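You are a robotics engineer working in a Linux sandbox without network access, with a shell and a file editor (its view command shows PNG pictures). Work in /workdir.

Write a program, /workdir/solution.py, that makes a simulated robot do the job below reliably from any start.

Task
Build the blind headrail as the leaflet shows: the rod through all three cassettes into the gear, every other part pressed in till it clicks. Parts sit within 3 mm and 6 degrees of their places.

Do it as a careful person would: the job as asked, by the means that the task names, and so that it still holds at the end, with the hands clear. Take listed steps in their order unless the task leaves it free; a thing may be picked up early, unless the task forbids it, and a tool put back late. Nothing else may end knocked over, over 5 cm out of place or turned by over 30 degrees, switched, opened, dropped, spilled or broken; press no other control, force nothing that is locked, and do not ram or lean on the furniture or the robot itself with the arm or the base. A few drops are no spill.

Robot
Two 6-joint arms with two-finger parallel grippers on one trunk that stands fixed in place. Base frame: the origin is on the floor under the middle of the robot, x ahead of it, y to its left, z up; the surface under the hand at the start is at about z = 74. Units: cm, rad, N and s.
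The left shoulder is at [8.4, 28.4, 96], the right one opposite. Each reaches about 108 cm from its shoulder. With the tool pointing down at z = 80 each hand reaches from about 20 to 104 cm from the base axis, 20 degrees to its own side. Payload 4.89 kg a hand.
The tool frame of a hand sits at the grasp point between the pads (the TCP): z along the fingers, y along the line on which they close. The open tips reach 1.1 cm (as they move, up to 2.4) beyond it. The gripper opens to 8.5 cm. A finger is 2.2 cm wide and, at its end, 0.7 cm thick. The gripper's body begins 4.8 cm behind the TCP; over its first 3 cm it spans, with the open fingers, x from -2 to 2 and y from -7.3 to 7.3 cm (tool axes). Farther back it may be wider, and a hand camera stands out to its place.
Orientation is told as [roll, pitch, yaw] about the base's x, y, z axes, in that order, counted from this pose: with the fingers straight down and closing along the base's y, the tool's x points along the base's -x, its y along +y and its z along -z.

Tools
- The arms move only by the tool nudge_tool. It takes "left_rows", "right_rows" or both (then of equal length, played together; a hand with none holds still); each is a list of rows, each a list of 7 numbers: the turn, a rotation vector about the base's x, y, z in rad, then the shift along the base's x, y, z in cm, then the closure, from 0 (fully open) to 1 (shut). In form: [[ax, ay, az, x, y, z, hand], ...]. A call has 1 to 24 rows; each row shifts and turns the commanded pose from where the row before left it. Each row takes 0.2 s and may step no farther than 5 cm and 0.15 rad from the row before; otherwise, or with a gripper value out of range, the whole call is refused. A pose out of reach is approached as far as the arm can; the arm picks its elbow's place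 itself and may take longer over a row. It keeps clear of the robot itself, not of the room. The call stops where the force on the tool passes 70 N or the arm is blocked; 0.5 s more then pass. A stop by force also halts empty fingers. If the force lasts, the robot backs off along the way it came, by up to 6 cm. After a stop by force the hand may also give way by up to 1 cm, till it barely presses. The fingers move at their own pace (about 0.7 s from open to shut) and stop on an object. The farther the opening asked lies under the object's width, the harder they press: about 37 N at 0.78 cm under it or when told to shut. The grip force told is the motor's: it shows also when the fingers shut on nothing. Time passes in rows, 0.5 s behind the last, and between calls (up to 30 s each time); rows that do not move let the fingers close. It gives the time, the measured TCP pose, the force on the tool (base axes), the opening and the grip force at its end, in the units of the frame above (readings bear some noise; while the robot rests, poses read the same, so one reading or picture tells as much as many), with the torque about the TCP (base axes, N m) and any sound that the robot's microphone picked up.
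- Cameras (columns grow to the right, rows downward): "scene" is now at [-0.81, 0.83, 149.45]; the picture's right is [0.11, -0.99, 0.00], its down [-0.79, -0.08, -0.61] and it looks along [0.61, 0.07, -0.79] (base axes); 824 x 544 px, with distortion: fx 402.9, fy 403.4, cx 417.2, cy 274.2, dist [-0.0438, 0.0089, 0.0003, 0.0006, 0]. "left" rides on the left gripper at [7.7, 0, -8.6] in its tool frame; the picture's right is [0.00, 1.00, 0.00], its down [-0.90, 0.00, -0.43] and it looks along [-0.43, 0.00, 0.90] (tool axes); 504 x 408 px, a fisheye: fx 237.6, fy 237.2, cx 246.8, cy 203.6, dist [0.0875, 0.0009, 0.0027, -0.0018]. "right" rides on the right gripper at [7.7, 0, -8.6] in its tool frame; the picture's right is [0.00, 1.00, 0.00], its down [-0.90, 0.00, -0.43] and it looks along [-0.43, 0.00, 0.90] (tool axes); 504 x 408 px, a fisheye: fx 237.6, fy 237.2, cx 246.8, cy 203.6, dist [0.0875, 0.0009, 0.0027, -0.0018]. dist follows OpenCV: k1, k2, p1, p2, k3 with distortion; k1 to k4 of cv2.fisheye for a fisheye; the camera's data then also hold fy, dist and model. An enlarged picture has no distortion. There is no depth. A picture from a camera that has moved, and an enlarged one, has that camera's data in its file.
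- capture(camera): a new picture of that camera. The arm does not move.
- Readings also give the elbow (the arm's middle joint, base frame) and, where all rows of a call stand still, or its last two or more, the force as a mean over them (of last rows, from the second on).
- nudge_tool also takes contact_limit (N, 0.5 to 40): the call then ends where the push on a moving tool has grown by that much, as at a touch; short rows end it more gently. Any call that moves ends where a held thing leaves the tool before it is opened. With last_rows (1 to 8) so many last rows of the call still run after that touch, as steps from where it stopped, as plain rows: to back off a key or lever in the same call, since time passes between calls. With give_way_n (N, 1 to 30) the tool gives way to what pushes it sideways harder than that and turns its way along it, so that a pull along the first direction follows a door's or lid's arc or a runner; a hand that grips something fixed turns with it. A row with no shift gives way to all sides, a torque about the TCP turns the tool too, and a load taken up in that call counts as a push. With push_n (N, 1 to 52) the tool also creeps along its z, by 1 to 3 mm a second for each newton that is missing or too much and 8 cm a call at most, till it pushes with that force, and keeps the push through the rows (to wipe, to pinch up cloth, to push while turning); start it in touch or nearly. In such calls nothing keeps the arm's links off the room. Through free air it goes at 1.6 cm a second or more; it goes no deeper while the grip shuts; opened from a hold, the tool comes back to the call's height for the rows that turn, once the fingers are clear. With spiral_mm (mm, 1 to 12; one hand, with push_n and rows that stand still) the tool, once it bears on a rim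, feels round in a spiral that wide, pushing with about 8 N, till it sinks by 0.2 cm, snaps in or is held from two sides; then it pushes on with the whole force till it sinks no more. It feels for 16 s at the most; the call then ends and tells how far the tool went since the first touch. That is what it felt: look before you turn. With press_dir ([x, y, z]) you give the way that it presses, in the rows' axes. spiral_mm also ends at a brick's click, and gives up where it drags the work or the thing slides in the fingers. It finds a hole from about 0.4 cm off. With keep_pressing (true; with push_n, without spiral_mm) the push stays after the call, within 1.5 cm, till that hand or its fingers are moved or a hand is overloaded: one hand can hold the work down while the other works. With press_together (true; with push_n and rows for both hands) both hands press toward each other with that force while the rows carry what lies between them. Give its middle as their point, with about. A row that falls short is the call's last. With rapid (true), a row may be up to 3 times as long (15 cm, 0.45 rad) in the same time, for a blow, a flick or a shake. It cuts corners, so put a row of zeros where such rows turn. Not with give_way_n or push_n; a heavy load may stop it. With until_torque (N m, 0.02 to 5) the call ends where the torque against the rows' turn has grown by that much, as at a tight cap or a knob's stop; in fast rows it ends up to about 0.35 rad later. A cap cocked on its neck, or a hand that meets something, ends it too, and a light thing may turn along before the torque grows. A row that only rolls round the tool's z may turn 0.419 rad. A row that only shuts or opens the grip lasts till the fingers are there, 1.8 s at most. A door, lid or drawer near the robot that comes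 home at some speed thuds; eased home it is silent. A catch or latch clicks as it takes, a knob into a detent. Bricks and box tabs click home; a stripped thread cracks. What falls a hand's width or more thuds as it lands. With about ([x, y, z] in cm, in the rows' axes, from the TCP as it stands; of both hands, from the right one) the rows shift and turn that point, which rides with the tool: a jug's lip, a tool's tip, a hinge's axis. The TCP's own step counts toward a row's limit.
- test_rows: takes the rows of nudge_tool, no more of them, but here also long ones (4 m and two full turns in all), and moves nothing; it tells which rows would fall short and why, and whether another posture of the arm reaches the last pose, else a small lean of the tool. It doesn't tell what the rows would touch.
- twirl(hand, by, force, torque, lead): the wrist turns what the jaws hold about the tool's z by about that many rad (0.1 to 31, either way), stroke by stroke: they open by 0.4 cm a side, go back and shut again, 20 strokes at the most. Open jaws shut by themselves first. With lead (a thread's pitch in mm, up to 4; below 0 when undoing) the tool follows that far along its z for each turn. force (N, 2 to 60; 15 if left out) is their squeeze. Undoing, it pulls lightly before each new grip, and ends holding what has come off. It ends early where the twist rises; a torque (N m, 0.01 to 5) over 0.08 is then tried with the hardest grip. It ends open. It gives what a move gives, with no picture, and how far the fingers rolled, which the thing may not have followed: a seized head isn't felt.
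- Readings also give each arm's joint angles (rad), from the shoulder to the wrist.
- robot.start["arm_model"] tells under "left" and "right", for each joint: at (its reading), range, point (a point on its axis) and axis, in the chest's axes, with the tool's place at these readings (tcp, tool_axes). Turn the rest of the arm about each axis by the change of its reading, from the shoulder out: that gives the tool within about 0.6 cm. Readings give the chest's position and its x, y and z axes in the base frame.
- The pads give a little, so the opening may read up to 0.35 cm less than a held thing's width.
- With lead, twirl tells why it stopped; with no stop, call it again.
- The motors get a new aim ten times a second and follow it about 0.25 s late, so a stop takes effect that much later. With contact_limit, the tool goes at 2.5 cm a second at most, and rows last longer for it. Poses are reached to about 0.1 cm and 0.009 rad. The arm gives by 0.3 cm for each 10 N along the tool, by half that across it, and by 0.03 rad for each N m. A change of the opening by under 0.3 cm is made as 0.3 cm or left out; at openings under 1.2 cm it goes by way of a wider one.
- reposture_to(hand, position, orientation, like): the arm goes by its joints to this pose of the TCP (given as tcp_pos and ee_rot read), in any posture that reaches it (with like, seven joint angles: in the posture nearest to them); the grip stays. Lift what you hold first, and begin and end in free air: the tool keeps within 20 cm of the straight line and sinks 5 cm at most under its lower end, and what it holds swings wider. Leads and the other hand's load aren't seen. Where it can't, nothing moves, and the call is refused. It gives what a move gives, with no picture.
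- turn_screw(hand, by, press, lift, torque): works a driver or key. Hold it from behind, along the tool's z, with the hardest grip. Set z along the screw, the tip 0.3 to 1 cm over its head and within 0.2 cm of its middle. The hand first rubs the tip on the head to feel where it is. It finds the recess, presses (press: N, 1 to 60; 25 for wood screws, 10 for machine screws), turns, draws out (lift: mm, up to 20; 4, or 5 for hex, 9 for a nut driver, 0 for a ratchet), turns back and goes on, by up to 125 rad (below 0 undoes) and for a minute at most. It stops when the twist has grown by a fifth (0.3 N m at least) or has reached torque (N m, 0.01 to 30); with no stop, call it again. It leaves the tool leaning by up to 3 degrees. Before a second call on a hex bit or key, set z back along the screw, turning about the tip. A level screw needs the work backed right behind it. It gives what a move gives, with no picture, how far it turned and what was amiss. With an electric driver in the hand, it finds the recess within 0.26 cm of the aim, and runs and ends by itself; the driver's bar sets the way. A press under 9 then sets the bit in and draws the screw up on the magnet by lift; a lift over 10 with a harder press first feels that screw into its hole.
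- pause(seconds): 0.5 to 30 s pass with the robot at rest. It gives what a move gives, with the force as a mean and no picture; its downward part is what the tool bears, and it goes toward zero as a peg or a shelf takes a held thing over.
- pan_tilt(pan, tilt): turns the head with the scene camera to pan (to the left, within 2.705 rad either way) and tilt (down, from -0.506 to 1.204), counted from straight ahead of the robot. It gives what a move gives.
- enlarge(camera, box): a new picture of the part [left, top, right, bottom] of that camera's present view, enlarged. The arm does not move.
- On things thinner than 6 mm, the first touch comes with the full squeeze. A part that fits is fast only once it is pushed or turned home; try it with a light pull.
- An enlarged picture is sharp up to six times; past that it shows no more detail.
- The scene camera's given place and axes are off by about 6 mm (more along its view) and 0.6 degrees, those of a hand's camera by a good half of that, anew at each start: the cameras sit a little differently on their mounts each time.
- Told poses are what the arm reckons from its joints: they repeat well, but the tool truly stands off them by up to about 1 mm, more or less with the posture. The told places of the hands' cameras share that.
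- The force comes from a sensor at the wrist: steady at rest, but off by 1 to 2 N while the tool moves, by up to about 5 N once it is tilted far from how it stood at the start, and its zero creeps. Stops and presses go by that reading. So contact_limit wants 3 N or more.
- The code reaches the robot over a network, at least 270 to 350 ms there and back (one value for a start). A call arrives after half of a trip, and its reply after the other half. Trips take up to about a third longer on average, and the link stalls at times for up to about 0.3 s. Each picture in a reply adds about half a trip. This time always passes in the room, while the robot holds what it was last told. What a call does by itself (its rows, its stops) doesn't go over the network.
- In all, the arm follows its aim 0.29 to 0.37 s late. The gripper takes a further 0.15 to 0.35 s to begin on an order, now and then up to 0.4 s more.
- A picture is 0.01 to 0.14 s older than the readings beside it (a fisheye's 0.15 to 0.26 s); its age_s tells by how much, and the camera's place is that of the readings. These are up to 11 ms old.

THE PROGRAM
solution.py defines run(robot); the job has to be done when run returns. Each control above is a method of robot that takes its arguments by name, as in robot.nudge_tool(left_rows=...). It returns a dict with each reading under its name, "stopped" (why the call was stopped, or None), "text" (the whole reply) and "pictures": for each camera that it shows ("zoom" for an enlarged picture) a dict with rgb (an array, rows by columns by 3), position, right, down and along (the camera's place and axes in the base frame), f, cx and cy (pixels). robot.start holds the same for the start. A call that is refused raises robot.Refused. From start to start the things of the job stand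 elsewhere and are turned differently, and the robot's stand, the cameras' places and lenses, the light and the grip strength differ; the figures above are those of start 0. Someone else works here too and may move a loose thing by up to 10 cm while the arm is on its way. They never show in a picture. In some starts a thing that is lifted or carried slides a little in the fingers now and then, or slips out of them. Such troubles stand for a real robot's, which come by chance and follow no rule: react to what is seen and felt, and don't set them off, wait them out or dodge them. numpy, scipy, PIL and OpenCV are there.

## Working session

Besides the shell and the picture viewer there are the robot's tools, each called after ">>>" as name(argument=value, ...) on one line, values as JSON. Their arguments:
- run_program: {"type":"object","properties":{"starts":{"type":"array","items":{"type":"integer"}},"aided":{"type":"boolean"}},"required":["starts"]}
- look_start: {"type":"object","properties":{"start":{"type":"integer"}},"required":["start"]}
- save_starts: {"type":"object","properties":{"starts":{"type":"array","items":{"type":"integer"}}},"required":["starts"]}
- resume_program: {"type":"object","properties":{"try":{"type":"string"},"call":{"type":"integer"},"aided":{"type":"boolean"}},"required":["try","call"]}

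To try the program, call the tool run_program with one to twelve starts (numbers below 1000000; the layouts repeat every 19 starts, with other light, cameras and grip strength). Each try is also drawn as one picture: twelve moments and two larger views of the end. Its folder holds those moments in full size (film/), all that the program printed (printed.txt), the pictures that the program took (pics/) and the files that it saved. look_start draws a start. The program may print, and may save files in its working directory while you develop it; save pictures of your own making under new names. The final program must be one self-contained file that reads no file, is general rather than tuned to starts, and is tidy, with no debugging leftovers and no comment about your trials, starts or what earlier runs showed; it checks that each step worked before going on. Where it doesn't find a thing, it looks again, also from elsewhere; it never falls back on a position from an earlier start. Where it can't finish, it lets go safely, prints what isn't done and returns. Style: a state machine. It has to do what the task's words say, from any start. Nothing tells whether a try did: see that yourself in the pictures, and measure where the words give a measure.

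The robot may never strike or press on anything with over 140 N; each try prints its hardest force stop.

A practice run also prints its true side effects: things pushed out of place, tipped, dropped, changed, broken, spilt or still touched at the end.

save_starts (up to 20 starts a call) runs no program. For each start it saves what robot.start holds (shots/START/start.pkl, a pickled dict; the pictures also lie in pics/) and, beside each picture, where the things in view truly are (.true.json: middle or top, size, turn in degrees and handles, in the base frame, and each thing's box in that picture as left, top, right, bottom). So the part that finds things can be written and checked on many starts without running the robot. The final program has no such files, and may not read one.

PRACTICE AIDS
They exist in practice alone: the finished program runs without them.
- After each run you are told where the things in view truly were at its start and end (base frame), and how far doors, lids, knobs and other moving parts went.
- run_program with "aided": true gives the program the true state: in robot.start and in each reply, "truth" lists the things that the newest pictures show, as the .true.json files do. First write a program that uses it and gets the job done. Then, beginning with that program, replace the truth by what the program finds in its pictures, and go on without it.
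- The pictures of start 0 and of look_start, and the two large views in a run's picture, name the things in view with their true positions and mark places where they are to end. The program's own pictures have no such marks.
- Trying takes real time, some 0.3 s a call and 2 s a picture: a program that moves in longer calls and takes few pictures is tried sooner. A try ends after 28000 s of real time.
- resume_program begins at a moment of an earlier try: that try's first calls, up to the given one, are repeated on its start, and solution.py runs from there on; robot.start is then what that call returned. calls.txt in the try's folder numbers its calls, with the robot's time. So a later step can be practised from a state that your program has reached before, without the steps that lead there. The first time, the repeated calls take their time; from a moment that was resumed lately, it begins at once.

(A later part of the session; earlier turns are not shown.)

>>> run_program(starts=[100,101,102,103,104,105,106,107,108,109,110,111], aided=true)

```text
start 100: the program ran to its end; ended at 2378 s after 1051 calls; force stops 0; side effects: none; picture: runs/023_start100/film.png
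truly, at the start (base frame, cm): drive rod middle [50.8, -5.0, 76.3], turned -90.0 degrees; winder gear middle [78.7, 6.8, 76.0], turned -163.0 degrees; cord cassette middle [69.0, -13.0, 76.3], turned 108.0 degrees; cord cassette middle [64.5, -29.2, 76.3], turned 44.0 degrees; cord cassette middle [77.7, -43.2, 76.0], turned 112.0 degrees; end plug middle [42.0, -24.4, 75.4], turned -180.0 degrees; mounting clip middle [69.3, 10.2, 75.7], turned 163.0 degrees; mounting clip middle [45.6, -2.9, 75.7], turned -63.0 degrees; headrail channel middle [61.3, -2.0, 76.6], turned -90.0 degrees; headrail work board middle [60.3, -8.0, 75.0], turned -90.0 degrees
truly, at the end (base frame, cm): drive rod middle [61.2, -0.7, 76.8], turned -90.0 degrees; winder gear middle [61.4, 16.0, 77.5], turned -91.0 degrees; cord cassette middle [61.4, 9.5, 77.3], turned -90.0 degrees; cord cassette middle [61.3, -1.7, 77.3], turned 90.0 degrees; cord cassette middle [61.2, -12.9, 77.3], turned -90.0 degrees; end plug middle [61.2, -18.8, 77.3], turned 89.0 degrees; mounting clip middle [61.3, 3.9, 77.5], turned -90.0 degrees; mounting clip middle [61.3, -7.3, 77.5], turned 89.0 degrees
INSERT: TEST DROP
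INSERT: TEST DROP
INSERT: TEST DROP
PICK_ROD: TEST DROP
INSERT: TEST DROP
INSERT: TEST DROP
PICK: the hand can't get at the clip
PICK: the hand can't get at the clip
PICK: the hand can't get at the clip
PICK: the hand can't get at the clip
The headrail is built.

start 101: the program ran to its end; ended at 2039 s after 901 calls; force stops 0; side effects: none; picture: runs/023_start101/film.png
truly, at the start (base frame, cm): drive rod middle [50.8, -5.0, 76.3], turned -90.0 degrees; winder gear middle [67.6, 21.8, 76.5], turned 52.0 degrees; cord cassette middle [75.5, 3.4, 76.3], turned 14.0 degrees; cord cassette middle [67.9, -31.2, 76.3], turned -12.0 degrees; cord cassette middle [78.8, -33.2, 75.9], turned -24.0 degrees; end plug middle [58.7, -34.8, 75.8], turned -140.0 degrees; mounting clip middle [82.5, 10.1, 74.8], turned -65.0 degrees; mounting clip middle [42.9, 5.6, 75.2], turned -85.0 degrees; headrail channel middle [61.3, -2.0, 76.6], turned -90.0 degrees; headrail work board middle [60.3, -8.0, 75.0], turned -90.0 degrees
truly, at the end (base frame, cm): drive rod middle [61.3, -0.6, 76.8], turned -90.0 degrees; winder gear middle [61.4, 16.1, 77.5], turned -90.0 degrees; cord cassette middle [61.4, 9.5, 77.3], turned -90.0 degrees; cord cassette middle [61.4, -1.7, 77.3], turned 90.0 degrees; cord cassette middle [61.3, -12.9, 77.3], turned -90.0 degrees; end plug middle [61.3, -18.6, 77.4], turned 90.0 degrees; mounting clip middle [82.5, 10.1, 74.8], turned -65.0 degrees; mounting clip middle [55.0, 5.6, 75.7], turned 60.0 degrees; headrail channel middle [61.4, -1.7, 76.6], turned -90.0 degrees; headrail work board middle [60.3, -8.0, 75.0], turned -90.0 degrees
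INSERT: TEST DROP
INSPECT: no gear shows where one was seen
INSERT: the left hand was stopped on its way: stopped in row 6 (left hand): the held thing left the tool; the commanded pose is now the measured one
INSERT: TEST DROP
PICK_ROD: TEST DROP
INSERT: TEST DROP
INSERT: TEST DROP
PICK: the hand can't get at the clip
PICK: the hand can't get at the clip
PICK: the hand can't get at the clip
PICK: the hand can't get at the clip
PICK: the hand can't get at the clip

start 102: the simulator could not run this start; take another

start 103: the simulator could not run this start; take another

start 104: the simulator could not run this start; take another

start 105: the program ran to its end; ended at 3209 s after 1479 calls; force stops 0; side effects: none; picture: runs/023_start105/film.png
truly, at the start (base frame, cm): drive rod middle [50.8, 0.0, 76.3], turned -90.0 degrees; winder gear middle [51.3, 23.8, 76.5], turned -49.0 degrees; cord cassette middle [70.9, -5.8, 76.3], turned -145.0 degrees; cord cassette middle [79.5, -41.2, 75.9], turned 152.0 degrees; cord cassette middle [53.5, -24.2, 76.3], turned 27.0 degrees; end plug middle [64.0, -27.1, 75.8], turned 24.0 degrees; mounting clip middle [55.9, 11.3, 75.7], turned 134.0 degrees; mounting clip middle [43.2, 16.9, 75.2], turned -41.0 degrees; headrail channel middle [61.3, 3.0, 76.6], turned -90.0 degrees; headrail work board middle [60.3, -3.0, 75.0], turned -90.0 degrees
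truly, at the end (base frame, cm): drive rod middle [61.3, 4.5, 76.8], turned -90.0 degrees; winder gear middle [61.3, 21.2, 77.5], turned -90.0 degrees; cord cassette middle [61.3, 14.6, 77.3], turned 90.0 degrees; cord cassette middle [61.3, -7.8, 77.3], turned 90.0 degrees; cord cassette middle [61.3, 3.4, 77.3], turned -90.0 degrees; end plug middle [61.3, -13.5, 77.4], turned -90.0 degrees; mounting clip middle [57.6, 3.2, 75.7], turned 3.0 degrees; mounting clip middle [43.3, 17.0, 75.2], turned -41.0 degrees; headrail channel middle [61.3, 3.4, 76.6], turned -90.0 degrees; headrail work board middle [60.3, -3.0, 75.0], turned -90.0 degrees; headrail leaflet middle [94.5, 1.0, 87.3], turned -76.0 degrees
PICK: the left hand was stopped on its way: stopped in row 2 (left hand): the held thing left the tool; the commanded pose is now the measured one
INSERT: TEST DROP
INSERT: TEST DROP
FEED_ROD: TEST DROP
INSERT: TEST DROP
INSERT: TEST DROP
SET_DOWN: the left hand was stopped on its way: stopped in row 3 (left hand): the held thing left the tool; the commanded pose is now the measured one
PICK: the right hand was stopped: stopped in row 5 (right hand): the held thing left the tool; the commanded pose is now the measured one
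PICK: the left hand was stopped: stopped in row 5 (left hand): the held thing left the tool; the commanded pose is now the measured one
SET_DOWN: the right hand was stopped on its way: stopped in row 9 (right hand): the held thing left the tool; the commanded pose is now the measured one
PICK: the left hand was stopped on its way: stopped in row 2 (left hand): the held thing left the tool; the commanded pose is now the measured one

start 106: the simulator could not run this start; take another

start 107: the program ran to its end; ended at 593 s after 215 calls; force stops 0; side effects: none; picture: runs/023_start107/film.png
truly, at the start (base frame, cm): drive rod middle [55.8, 10.0, 76.3], turned -90.0 degrees; winder gear middle [48.1, 32.0, 76.1], turned 169.0 degrees; cord cassette middle [84.3, -6.5, 75.9], turned 154.0 degrees; cord cassette middle [80.8, -27.5, 76.3], turned -50.0 degrees; cord cassette middle [75.8, -38.1, 75.9], turned -143.0 degrees; end plug middle [47.9, -29.5, 75.4], turned -180.0 degrees; mounting clip middle [82.8, 41.2, 75.2], turned -110.0 degrees; mounting clip middle [92.3, 46.0, 74.8], turned 89.0 degrees; headrail channel middle [66.3, 13.0, 76.6], turned -90.0 degrees; headrail work board middle [65.3, 7.0, 75.0], turned -90.0 degrees
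truly, at the end (base frame, cm): drive rod middle [55.8, 10.0, 76.3], turned -90.0 degrees; winder gear middle [66.1, 24.4, 78.9], turned 0.0 degrees; cord cassette middle [84.3, -6.5, 75.9], turned 154.0 degrees; cord cassette middle [80.8, -27.5, 76.3], turned -50.0 degrees; cord cassette middle [75.8, -38.1, 75.9], turned -143.0 degrees; end plug middle [47.9, -29.5, 75.4], turned -180.0 degrees; mounting clip middle [82.8, 41.2, 75.2], turned -110.0 degrees; mounting clip middle [92.3, 46.0, 74.8], turned 89.0 degrees
INSERT: TEST DROP
INSERT: the left hand was stopped on its way: stopped in row 17 (left hand): the held thing left the tool; the commanded pose is now the measured one
INSPECT: no gear shows where one was seen
INSPECT: no gear shows where one was seen
INSPECT: no gear shows where one was seen
INSPECT: no gear shows where one was seen

start 108: the program ran to its end; ended at 4328 s after 1817 calls; force stops 0; side effects: none; picture: runs/023_start108/film.png
truly, at the start (base frame, cm): drive rod middle [35.8, 0.0, 76.3], turned -90.0 degrees; winder gear middle [53.0, 8.7, 76.5], turned -88.0 degrees; cord cassette middle [46.3, -23.0, 76.3], turned -4.0 degrees; cord cassette middle [40.8, -42.5, 76.3], turned 101.0 degrees; cord cassette middle [32.1, -38.1, 76.3], turned 38.0 degrees; end plug middle [42.5, -17.3, 75.8], turned -86.0 degrees; mounting clip middle [52.6, -2.2, 75.7], turned 59.0 degrees; mounting clip middle [62.0, 19.3, 75.2], turned -11.0 degrees; headrail channel middle [46.3, 3.0, 76.6], turned -90.0 degrees; headrail work board middle [45.3, -3.0, 75.0], turned -90.0 degrees; headrail leaflet middle [83.5, -0.7, 87.3], turned -97.0 degrees
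truly, at the end (base frame, cm): drive rod middle [46.6, 4.4, 76.8], turned -90.0 degrees; winder gear middle [46.7, 21.0, 77.5], turned -91.0 degrees; cord cassette middle [46.7, 14.5, 77.3], turned 90.0 degrees; cord cassette middle [46.5, -7.9, 77.3], turned -91.0 degrees; cord cassette middle [46.6, 3.3, 77.3], turned -91.0 degrees; end plug middle [46.4, -13.7, 77.4], turned 90.0 degrees; mounting clip middle [46.6, 8.9, 77.5], turned 90.0 degrees; mounting clip middle [47.2, -1.7, 77.0], turned 92.0 degrees; headrail work board middle [45.3, -3.0, 75.0], turned -90.0 degrees; headrail channel middle [46.6, 3.3, 76.6], turned -90.0 degrees; headrail leaflet middle [83.5, -0.7, 87.3], turned -97.0 degrees
INSERT: the left hand was stopped on its way: stopped in row 5 (left hand): the held thing left the tool; the commanded pose is now the measured one
INSERT: TEST DROP
INSPECT: no cassette shows where one was seen
INSERT: TEST DROP
SET_DOWN: the right hand was stopped on its way: stopped in row 10 (right hand): the held thing left the tool; the commanded pose is now the measured one
SET_DOWN: the left hand was stopped on its way: stopped in row 8 (left hand): the held thing left the tool; the commanded pose is now the measured one
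INSERT: TEST DROP
INSERT: the left hand was stopped on its way: stopped in row 7 (left hand): the held thing left the tool; the commanded pose is now the measured one
INSERT: TEST DROP
FEED_ROD: TEST DROP
PICK_ROD: the right hand was stopped on its way: stopped in row 2 (right hand): the held thing left the tool; the commanded pose is now the measured one
INSERT: TEST DROP
INSERT: the right hand was stopped on its way: stopped in row 7 (right hand): the held thing left the tool; the commanded pose is now the measured one
INSERT: TEST DROP
PICK: the left hand was stopped: stopped in row 5 (left hand): the held thing left the tool; the commanded pose is now the measured one
PICK: the right hand was stopped: stopped in row 5 (right hand): the held thing left the tool; the commanded pose is now the measured one
SET_DOWN: the left hand was stopped on its way: stopped in row 9 (left hand): the held thing left the tool; the commanded pose is now the measured one
INSERT: TEST DROP
PICK: the hand can't get at the clip
PICK: the hand can't get at the clip
PICK: the hand can't get at the clip
PICK: the hand can't get at the clip
PICK: the hand can't get at the clip

start 109: the simulator could not run this start; take another

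start 110: the program ran to its end; ended at 1876 s after 903 calls; force stops 0; side effects: none; picture: runs/023_start110/film.png
truly, at the start (base frame, cm): drive rod middle [40.8, 10.0, 76.3], turned -90.0 degrees; winder gear middle [38.1, 33.5, 76.5], turned 19.0 degrees; cord cassette middle [68.9, -4.3, 75.9], turned -54.0 degrees; cord cassette middle [64.8, -17.0, 76.3], turned 145.0 degrees; cord cassette middle [44.0, -21.0, 76.3], turned -1.0 degrees; end plug middle [54.1, -12.2, 75.8], turned -98.0 degrees; mounting clip middle [33.7, 23.3, 75.2], turned 16.0 degrees; mounting clip middle [68.1, 38.7, 75.2], turned 65.0 degrees; headrail leaflet middle [91.3, 12.4, 87.3], turned -93.0 degrees; headrail channel middle [51.3, 13.0, 76.6], turned -90.0 degrees; headrail work board middle [50.3, 7.0, 75.0], turned -90.0 degrees
truly, at the end (base frame, cm): drive rod middle [51.4, 14.0, 76.8], turned -90.0 degrees; winder gear middle [51.4, 30.7, 77.5], turned -90.0 degrees; cord cassette middle [51.4, 24.2, 77.3], turned 90.0 degrees; cord cassette middle [51.4, 13.0, 77.3], turned 90.0 degrees; cord cassette middle [51.4, 1.8, 77.3], turned -90.0 degrees; end plug middle [51.4, -3.9, 77.5], turned 90.0 degrees; mounting clip middle [51.4, 18.6, 77.5], turned 90.0 degrees; mounting clip middle [46.7, 8.0, 75.9], turned 94.0 degrees; headrail channel middle [51.4, 13.0, 76.6], turned -90.0 degrees; headrail work board middle [50.3, 7.0, 75.0], turned -90.0 degrees; headrail leaflet middle [91.3, 12.4, 87.3], turned -93.0 degrees
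INSERT: TEST DROP
INSERT: TEST DROP
PICK_ROD: TEST DROP
INSERT: TEST DROP
INSERT: TEST DROP
PICK: the hand can't get at the clip
PICK: the hand can't get at the clip
PICK: the hand can't get at the clip
PICK: the hand can't get at the clip
PICK: the hand can't get at the clip

start 111: the simulator could not run this start; take another
```

```bash
cd /workdir; ls runs | grep 023; for s in 102 103 104 106 109 111; do ls runs/023_start$s 2>/dev/null | tr '\n' ' '; tail -2 runs/023_start$s/out.txt 2>/dev/null | cut -c1-150; done; df -h /workdir | tail -1; du -sh runs; for s in 100 101 105 107 108 110; do tail -1 runs/023_start$s/out.txt; done
```

```text
023_start100
023_start101
023_start102
023_start103
023_start104
023_start105
023_start106
023_start107
023_start108
023_start109
023_start110
023_start111
ck.pkl out.txt pics printed.txt solution.py trace.pkl    [130] enlarge scene 
  > find_rod 0.2s TRUE d=[ 0.02 -0.02  0.  ] yaw -90.0 tilt 0
ck.pkl out.txt pics printed.txt solution.py trace.pkl    [129] enlarge scene 
  > find_rod 0.2s TRUE d=[ 0.02 -0.02  0.01] yaw -90.0 tilt 0
ck.pkl out.txt pics printed.txt solution.py trace.pkl    [96] t=195.1 l 3  [55.08, 20.3, 86.08] [-0.004, 0.135, 1.569] F [0.4, -0.2, 0.0] w 4.12 g 0.1  
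   [97] t=197.3 l 3  [55.08, 20.3, 86.08] [-0.004, 0.135, 1.569] F [0.3, -0.3, -0.1] w 5.32 g 0.0  
ck.pkl out.txt pics printed.txt solution.py trace.pkl   > find_rail 0.2s sup 0.95 marks 0.50 moved [ 0.01  0.16 -0.02] -0.05deg TRUE d=[-0.03 -0.03 -0.02] yaw -90.0 tilt 0
   [114] enlarge left 
ck.pkl out.txt pics printed.txt solution.py trace.pkl    [135] enlarge scene 
  > find_rod 0.1s TRUE d=[-0.02  0.01  0.02] yaw -90.0 tilt 0
ck.pkl out.txt pics printed.txt solution.py trace.pkl    [108] enlarge scene 
  > find_rod 0.2s TRUE d=[ 0.17 -0.02  0.01] yaw -90.0 tilt 0
/dev/vda        252G  5.4G   76G   7% /
3.9G	runs
END real 3690 t 2377.1 calls 1051
END real 3290 t 2038.6 calls 901
END real 4567 t 3209.2 calls 1479
END real 1887 t 591.8 calls 215
END real 5610 t 4326.9 calls 1817
END real 3240 t 1875.1 calls 903
```

```bash
cd /workdir && grep -v '^   \[' runs/023_start107/out.txt | cut -c1-200 | sed -n '/TEST DROP/,$p' | head -70
```

```text
PRINT INSERT: TEST DROP
== RECOVER call 97 t 190.6 real 1001 gear [57.19 34.88 77.19] x[-0.49  0.87  0.  ] z[ 0. -0.  1.]
== SURVEY call 101 t 199.1 real 1007 gear [57.19 34.88 77.19] x[-0.49  0.87  0.  ] z[ 0. -0.  1.]
  > find_rod 0.2s TRUE d=[-0.01 -0.05  0.01] yaw -90.0 tilt 0
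  > find_parts 9.2s [('gear', 0.63, 'd=[-0.05 -0.02  0.02] y'), ('gear', 0.58, 'd=[-13.38  24.95  -0.53'), ('gear', 0.54, 'd=[ 5.03 48.06 -0.2 ] y')]
  > changes 0.4s [[(66.6), (68.5)], [(63.7), (18.0)], [(46.1), (27.4)], [(64.7), (29.4)], [(64.7), (25.1)], [(68.4), (65.2)]]
== CHOOSE call 110 t 202.9 real 1038 gear [57.19 34.88 77.19] x[-0.49  0.87  0.  ] z[ 0. -0.  1.]
== INSPECT call 110 t 202.9 real 1038 gear [61.45 20.98 76.52] x[-0.25  0.96 -0.13] z[0.97 0.25 0.  ]
  > find_near 0.3s gear 180 []
  > find_near 13.2s gear 8640 [0.48, 0.48, 0.48, 0.48]
  > find_near 0.3s gear 180 [0.79, 0.66]
  > way_up 0.0s gear sure 59 sup 0.79 [61.48 20.99 76.53] x[-0.27  0.95 -0.14] z[-0.96 -0.27 -0.  ] TRUE d=[-0.02 -0.01  0.03] yaw 106.0 tilt 90
== PICK call 116 t 262.6 real 1099 gear [61.48 20.99 76.53] x[-0.27  0.95 -0.14] z[-0.96 -0.27 -0.  ]
  > find_again 0.1s gear sup 0.79 moved [-0.    0.03  0.  ] 0.5deg TRUE d=[-0.02  0.02  0.03] yaw 106.0 tilt 90
== SET_DOWN call 123 t 280.8 real 1116 gear [61.48 21.03 76.53] x[-0.28  0.95 -0.13] z[-0.96 -0.28 -0.  ]
  > find_held 0.2s gear sup 0.83 moved [-0.06  0.01 -0.03] 0.2deg TRUE d=[-0.03 -0.05  0.02] yaw 150.0 tilt 1
== CHOOSE call 131 t 329.8 real 1561 gear [77.31 17.07 77.2 ] x[-0.87  0.5   0.  ] z[0. 0. 1.]
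== PICK call 131 t 329.8 real 1561 gear [77.31 17.07 77.2 ] x[-0.87  0.5   0.  ] z[0. 0. 1.]
  > find_again 0.1s gear sup 0.88 moved [-0.01 -0.04 -0.01] 0.1deg TRUE d=[-0.   -0.07 -0.01] yaw 150.0 tilt 0
== INSERT call 139 t 347.4 real 1576 gear [77.3  17.03 77.19] x[-0.87  0.5  -0.  ] z[-0.  0.  1.]
PRINT INSERT: the left hand was stopped on its way: stopped in row 17 (left hand): the held thing left the tool; the commanded pose is now the measured one
== RECOVER call 141 t 352.2 real 1582 gear [77.3  17.03 77.19] x[-0.87  0.5  -0.  ] z[-0.  0.  1.]
== SURVEY call 145 t 360.6 real 1587 gear [77.3  17.03 77.19] x[-0.87  0.5  -0.  ] z[-0.  0.  1.]
  > find_rod 0.1s TRUE d=[-0.01 -0.05  0.01] yaw -90.0 tilt 0
  > find_parts 8.8s [('gear', 0.55, 'd=[-17.91  21.6   -3.04')]
  > changes 0.3s [[(67.8), (23.9)], [(65.5), (69.9)], [(67.5), (28.0)], [(63.7), (18.2)], [(63.7), (26.8)], [(68.0), (20.3)]]
== CHOOSE call 154 t 365.1 real 1611 gear [77.3  17.03 77.19] x[-0.87  0.5  -0.  ] z[-0.  0.  1.]
== INSPECT call 154 t 365.1 real 1611 gear [48.19 46.   75.86] x[-0.87 -0.03 -0.5 ] z[-0.03  1.   -0.01]
  > find_near 0.7s gear 540 []
  > find_near 11.4s gear 8640 []
  > find_near 0.8s gear 540 []
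  > find_near 11.6s gear 8640 []
PRINT INSPECT: no gear shows where one was seen
== RECOVER call 160 t 405.7 real 1665 gear [48.19 46.   75.86] x[-0.87 -0.03 -0.5 ] z[-0.03  1.   -0.01]
== SURVEY call 164 t 432.4 real 1680 gear [48.19 46.   75.86] x[-0.87 -0.03 -0.5 ] z[-0.03  1.   -0.01]
  > find_rod 0.1s TRUE d=[-0.01 -0.04  0.01] yaw -90.0 tilt 0
  > find_parts 9.7s [('gear', 0.59, 'd=[-17.97  21.56  -2.96'), ('gear', 0.57, 'd=[ 0.28 45.14 -2.6 ] y')]
  > changes 0.3s [[(72.9), (69.9)]]
== CHOOSE call 173 t 435.8 real 1704 gear [48.19 46.   75.86] x[-0.87 -0.03 -0.5 ] z[-0.03  1.   -0.01]
== INSPECT call 173 t 435.8 real 1704 gear [66.38 69.54 76.3 ] x[-0.69  0.72 -0.  ] z[-0.  0.  1.]
  > find_near 0.2s gear 180 []
  > find_near 10.7s gear 8640 []
PRINT INSPECT: no gear shows where one was seen
== RECOVER call 176 t 459.1 real 1727 gear [66.38 69.54 76.3 ] x[-0.69  0.72 -0.  ] z[-0.  0.  1.]
== SURVEY call 180 t 480.4 real 1738 gear [66.38 69.54 76.3 ] x[-0.69  0.72 -0.  ] z[-0.  0.  1.]
  > find_rod 0.1s TRUE d=[-0.01 -0.05  0.01] yaw -90.0 tilt 0
  > find_parts 8.0s [('gear', 0.55, 'd=[-17.93  21.43  -2.97'), ('gear', 0.53, 'd=[ 0.49 44.61 -2.6 ] y')]
  > changes 0.3s [[(67.2), (69.1)]]
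== CHOOSE call 189 t 485.2 real 1760 gear [66.38 69.54 76.3 ] x[-0.69  0.72 -0.  ] z[-0.  0.  1.]
== INSPECT call 189 t 485.2 real 1760 gear [48.17 45.83 75.93] x[-0.86 -0.04 -0.51] z[-0.03  1.   -0.02]
  > find_near 0.7s gear 540 []
  > find_near 10.1s gear 8640 [0.32, 0.32, 0.32, 0.32]
  > find_near 0.7s gear 540 []
  > find_near 10.6s gear 8640 [0.37, 0.37, 0.37, 0.37]
  > find_near 0.7s gear 540 []
  > find_near 10.5s gear 8640 [0.33, 0.33, 0.31, 0.31]
PRINT INSPECT: no gear shows where one was seen
== RECOVER call 199 t 542.8 real 1829 gear [48.17 45.83 75.93] x[-0.86 -0.04 -0.51] z[-0.03  1.   -0.02]
== SURVEY call 203 t 565.6 real 1841 gear [48.17 45.83 75.93] x[-0.86 -0.04 -0.51] z[-0.03  1.   -0.02]
  > find_rod 0.1s TRUE d=[-0.01 -0.04  0.01] yaw -90.0 tilt 0
  > find_parts 8.5s [('gear', 0.67, 'd=[ 1.39 44.31 -2.6 ] y'), ('gear', 0.55, 'd=[-17.92  21.51  -2.98')]
  > changes 0.3s [[(62.0), (66.9)]]
== CHOOSE call 212 t 571.2 real 1863 gear [48.17 45.83 75.93] x[-0.86 -0.04 -0.51] z[-0.03  1.   -0.02]
== INSPECT call 212 t 571.2 real 1863 gear [67.49 68.71 76.3 ] x[-0.68  0.73 -0.  ] z[-0.  0.  1.]
  > find_near 0.2s gear 180 []
  > find_near 10.4s gear 8640 []
PRINT INSPECT: no gear shows where one was seen
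== RECOVER call 215 t 591.8 real 1887 gear [67.49 68.71 76.3 ] x[-0.68  0.73 -0.  ] z[-0.  0.  1.]
END real 1887 t 591.8 calls 215
```

```bash
cd /workdir; wc -l src/*.py; cat build.sh; ls runs | tail -30
```

```text
   121 src/a_geom.py
    76 src/b_shape.py
   270 src/c_view.py
   166 src/d_models.py
   136 src/e_hand.py
   228 src/f_arm.py
   452 src/g_find.py
   182 src/h_bench.py
   797 src/j_job.py
     2 src/z_run.py
  2430 total
#!/bin/bash
# build.sh            : final file
# build.sh dev [RESUME-expr] [STOP-expr] : dev build with logger, traces and checkpoints
cd /workdir
if [ "$1" = dev ]; then { cat src/[a-y]_*.py exp/logger.py exp/full.py; [ -n "$4" ] && cat $4; echo "$5"; echo "RESUME=${2:-None}"; echo "STOP=${3:-None}"; } > solution.py
elif [ -n "$1" ]; then cat src/[a-y]_*.py exp/logger.py $1 > solution.py; else cat src/[a-z]_*.py > solution.py; fi
python3 -m py_compile solution.py
021_start4
021_start5
021_start6
021_start7
021_start8
021_start9
022_start1
022_start11
022_start12
022_start13
022_start14
022_start15
022_start16
022_start17
022_start18
022_start5
022_start7
022_start8
023_start100
023_start101
023_start102
023_start103
023_start104
023_start105
023_start106
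023_start107
023_start108
023_start109
023_start110
023_start111
```

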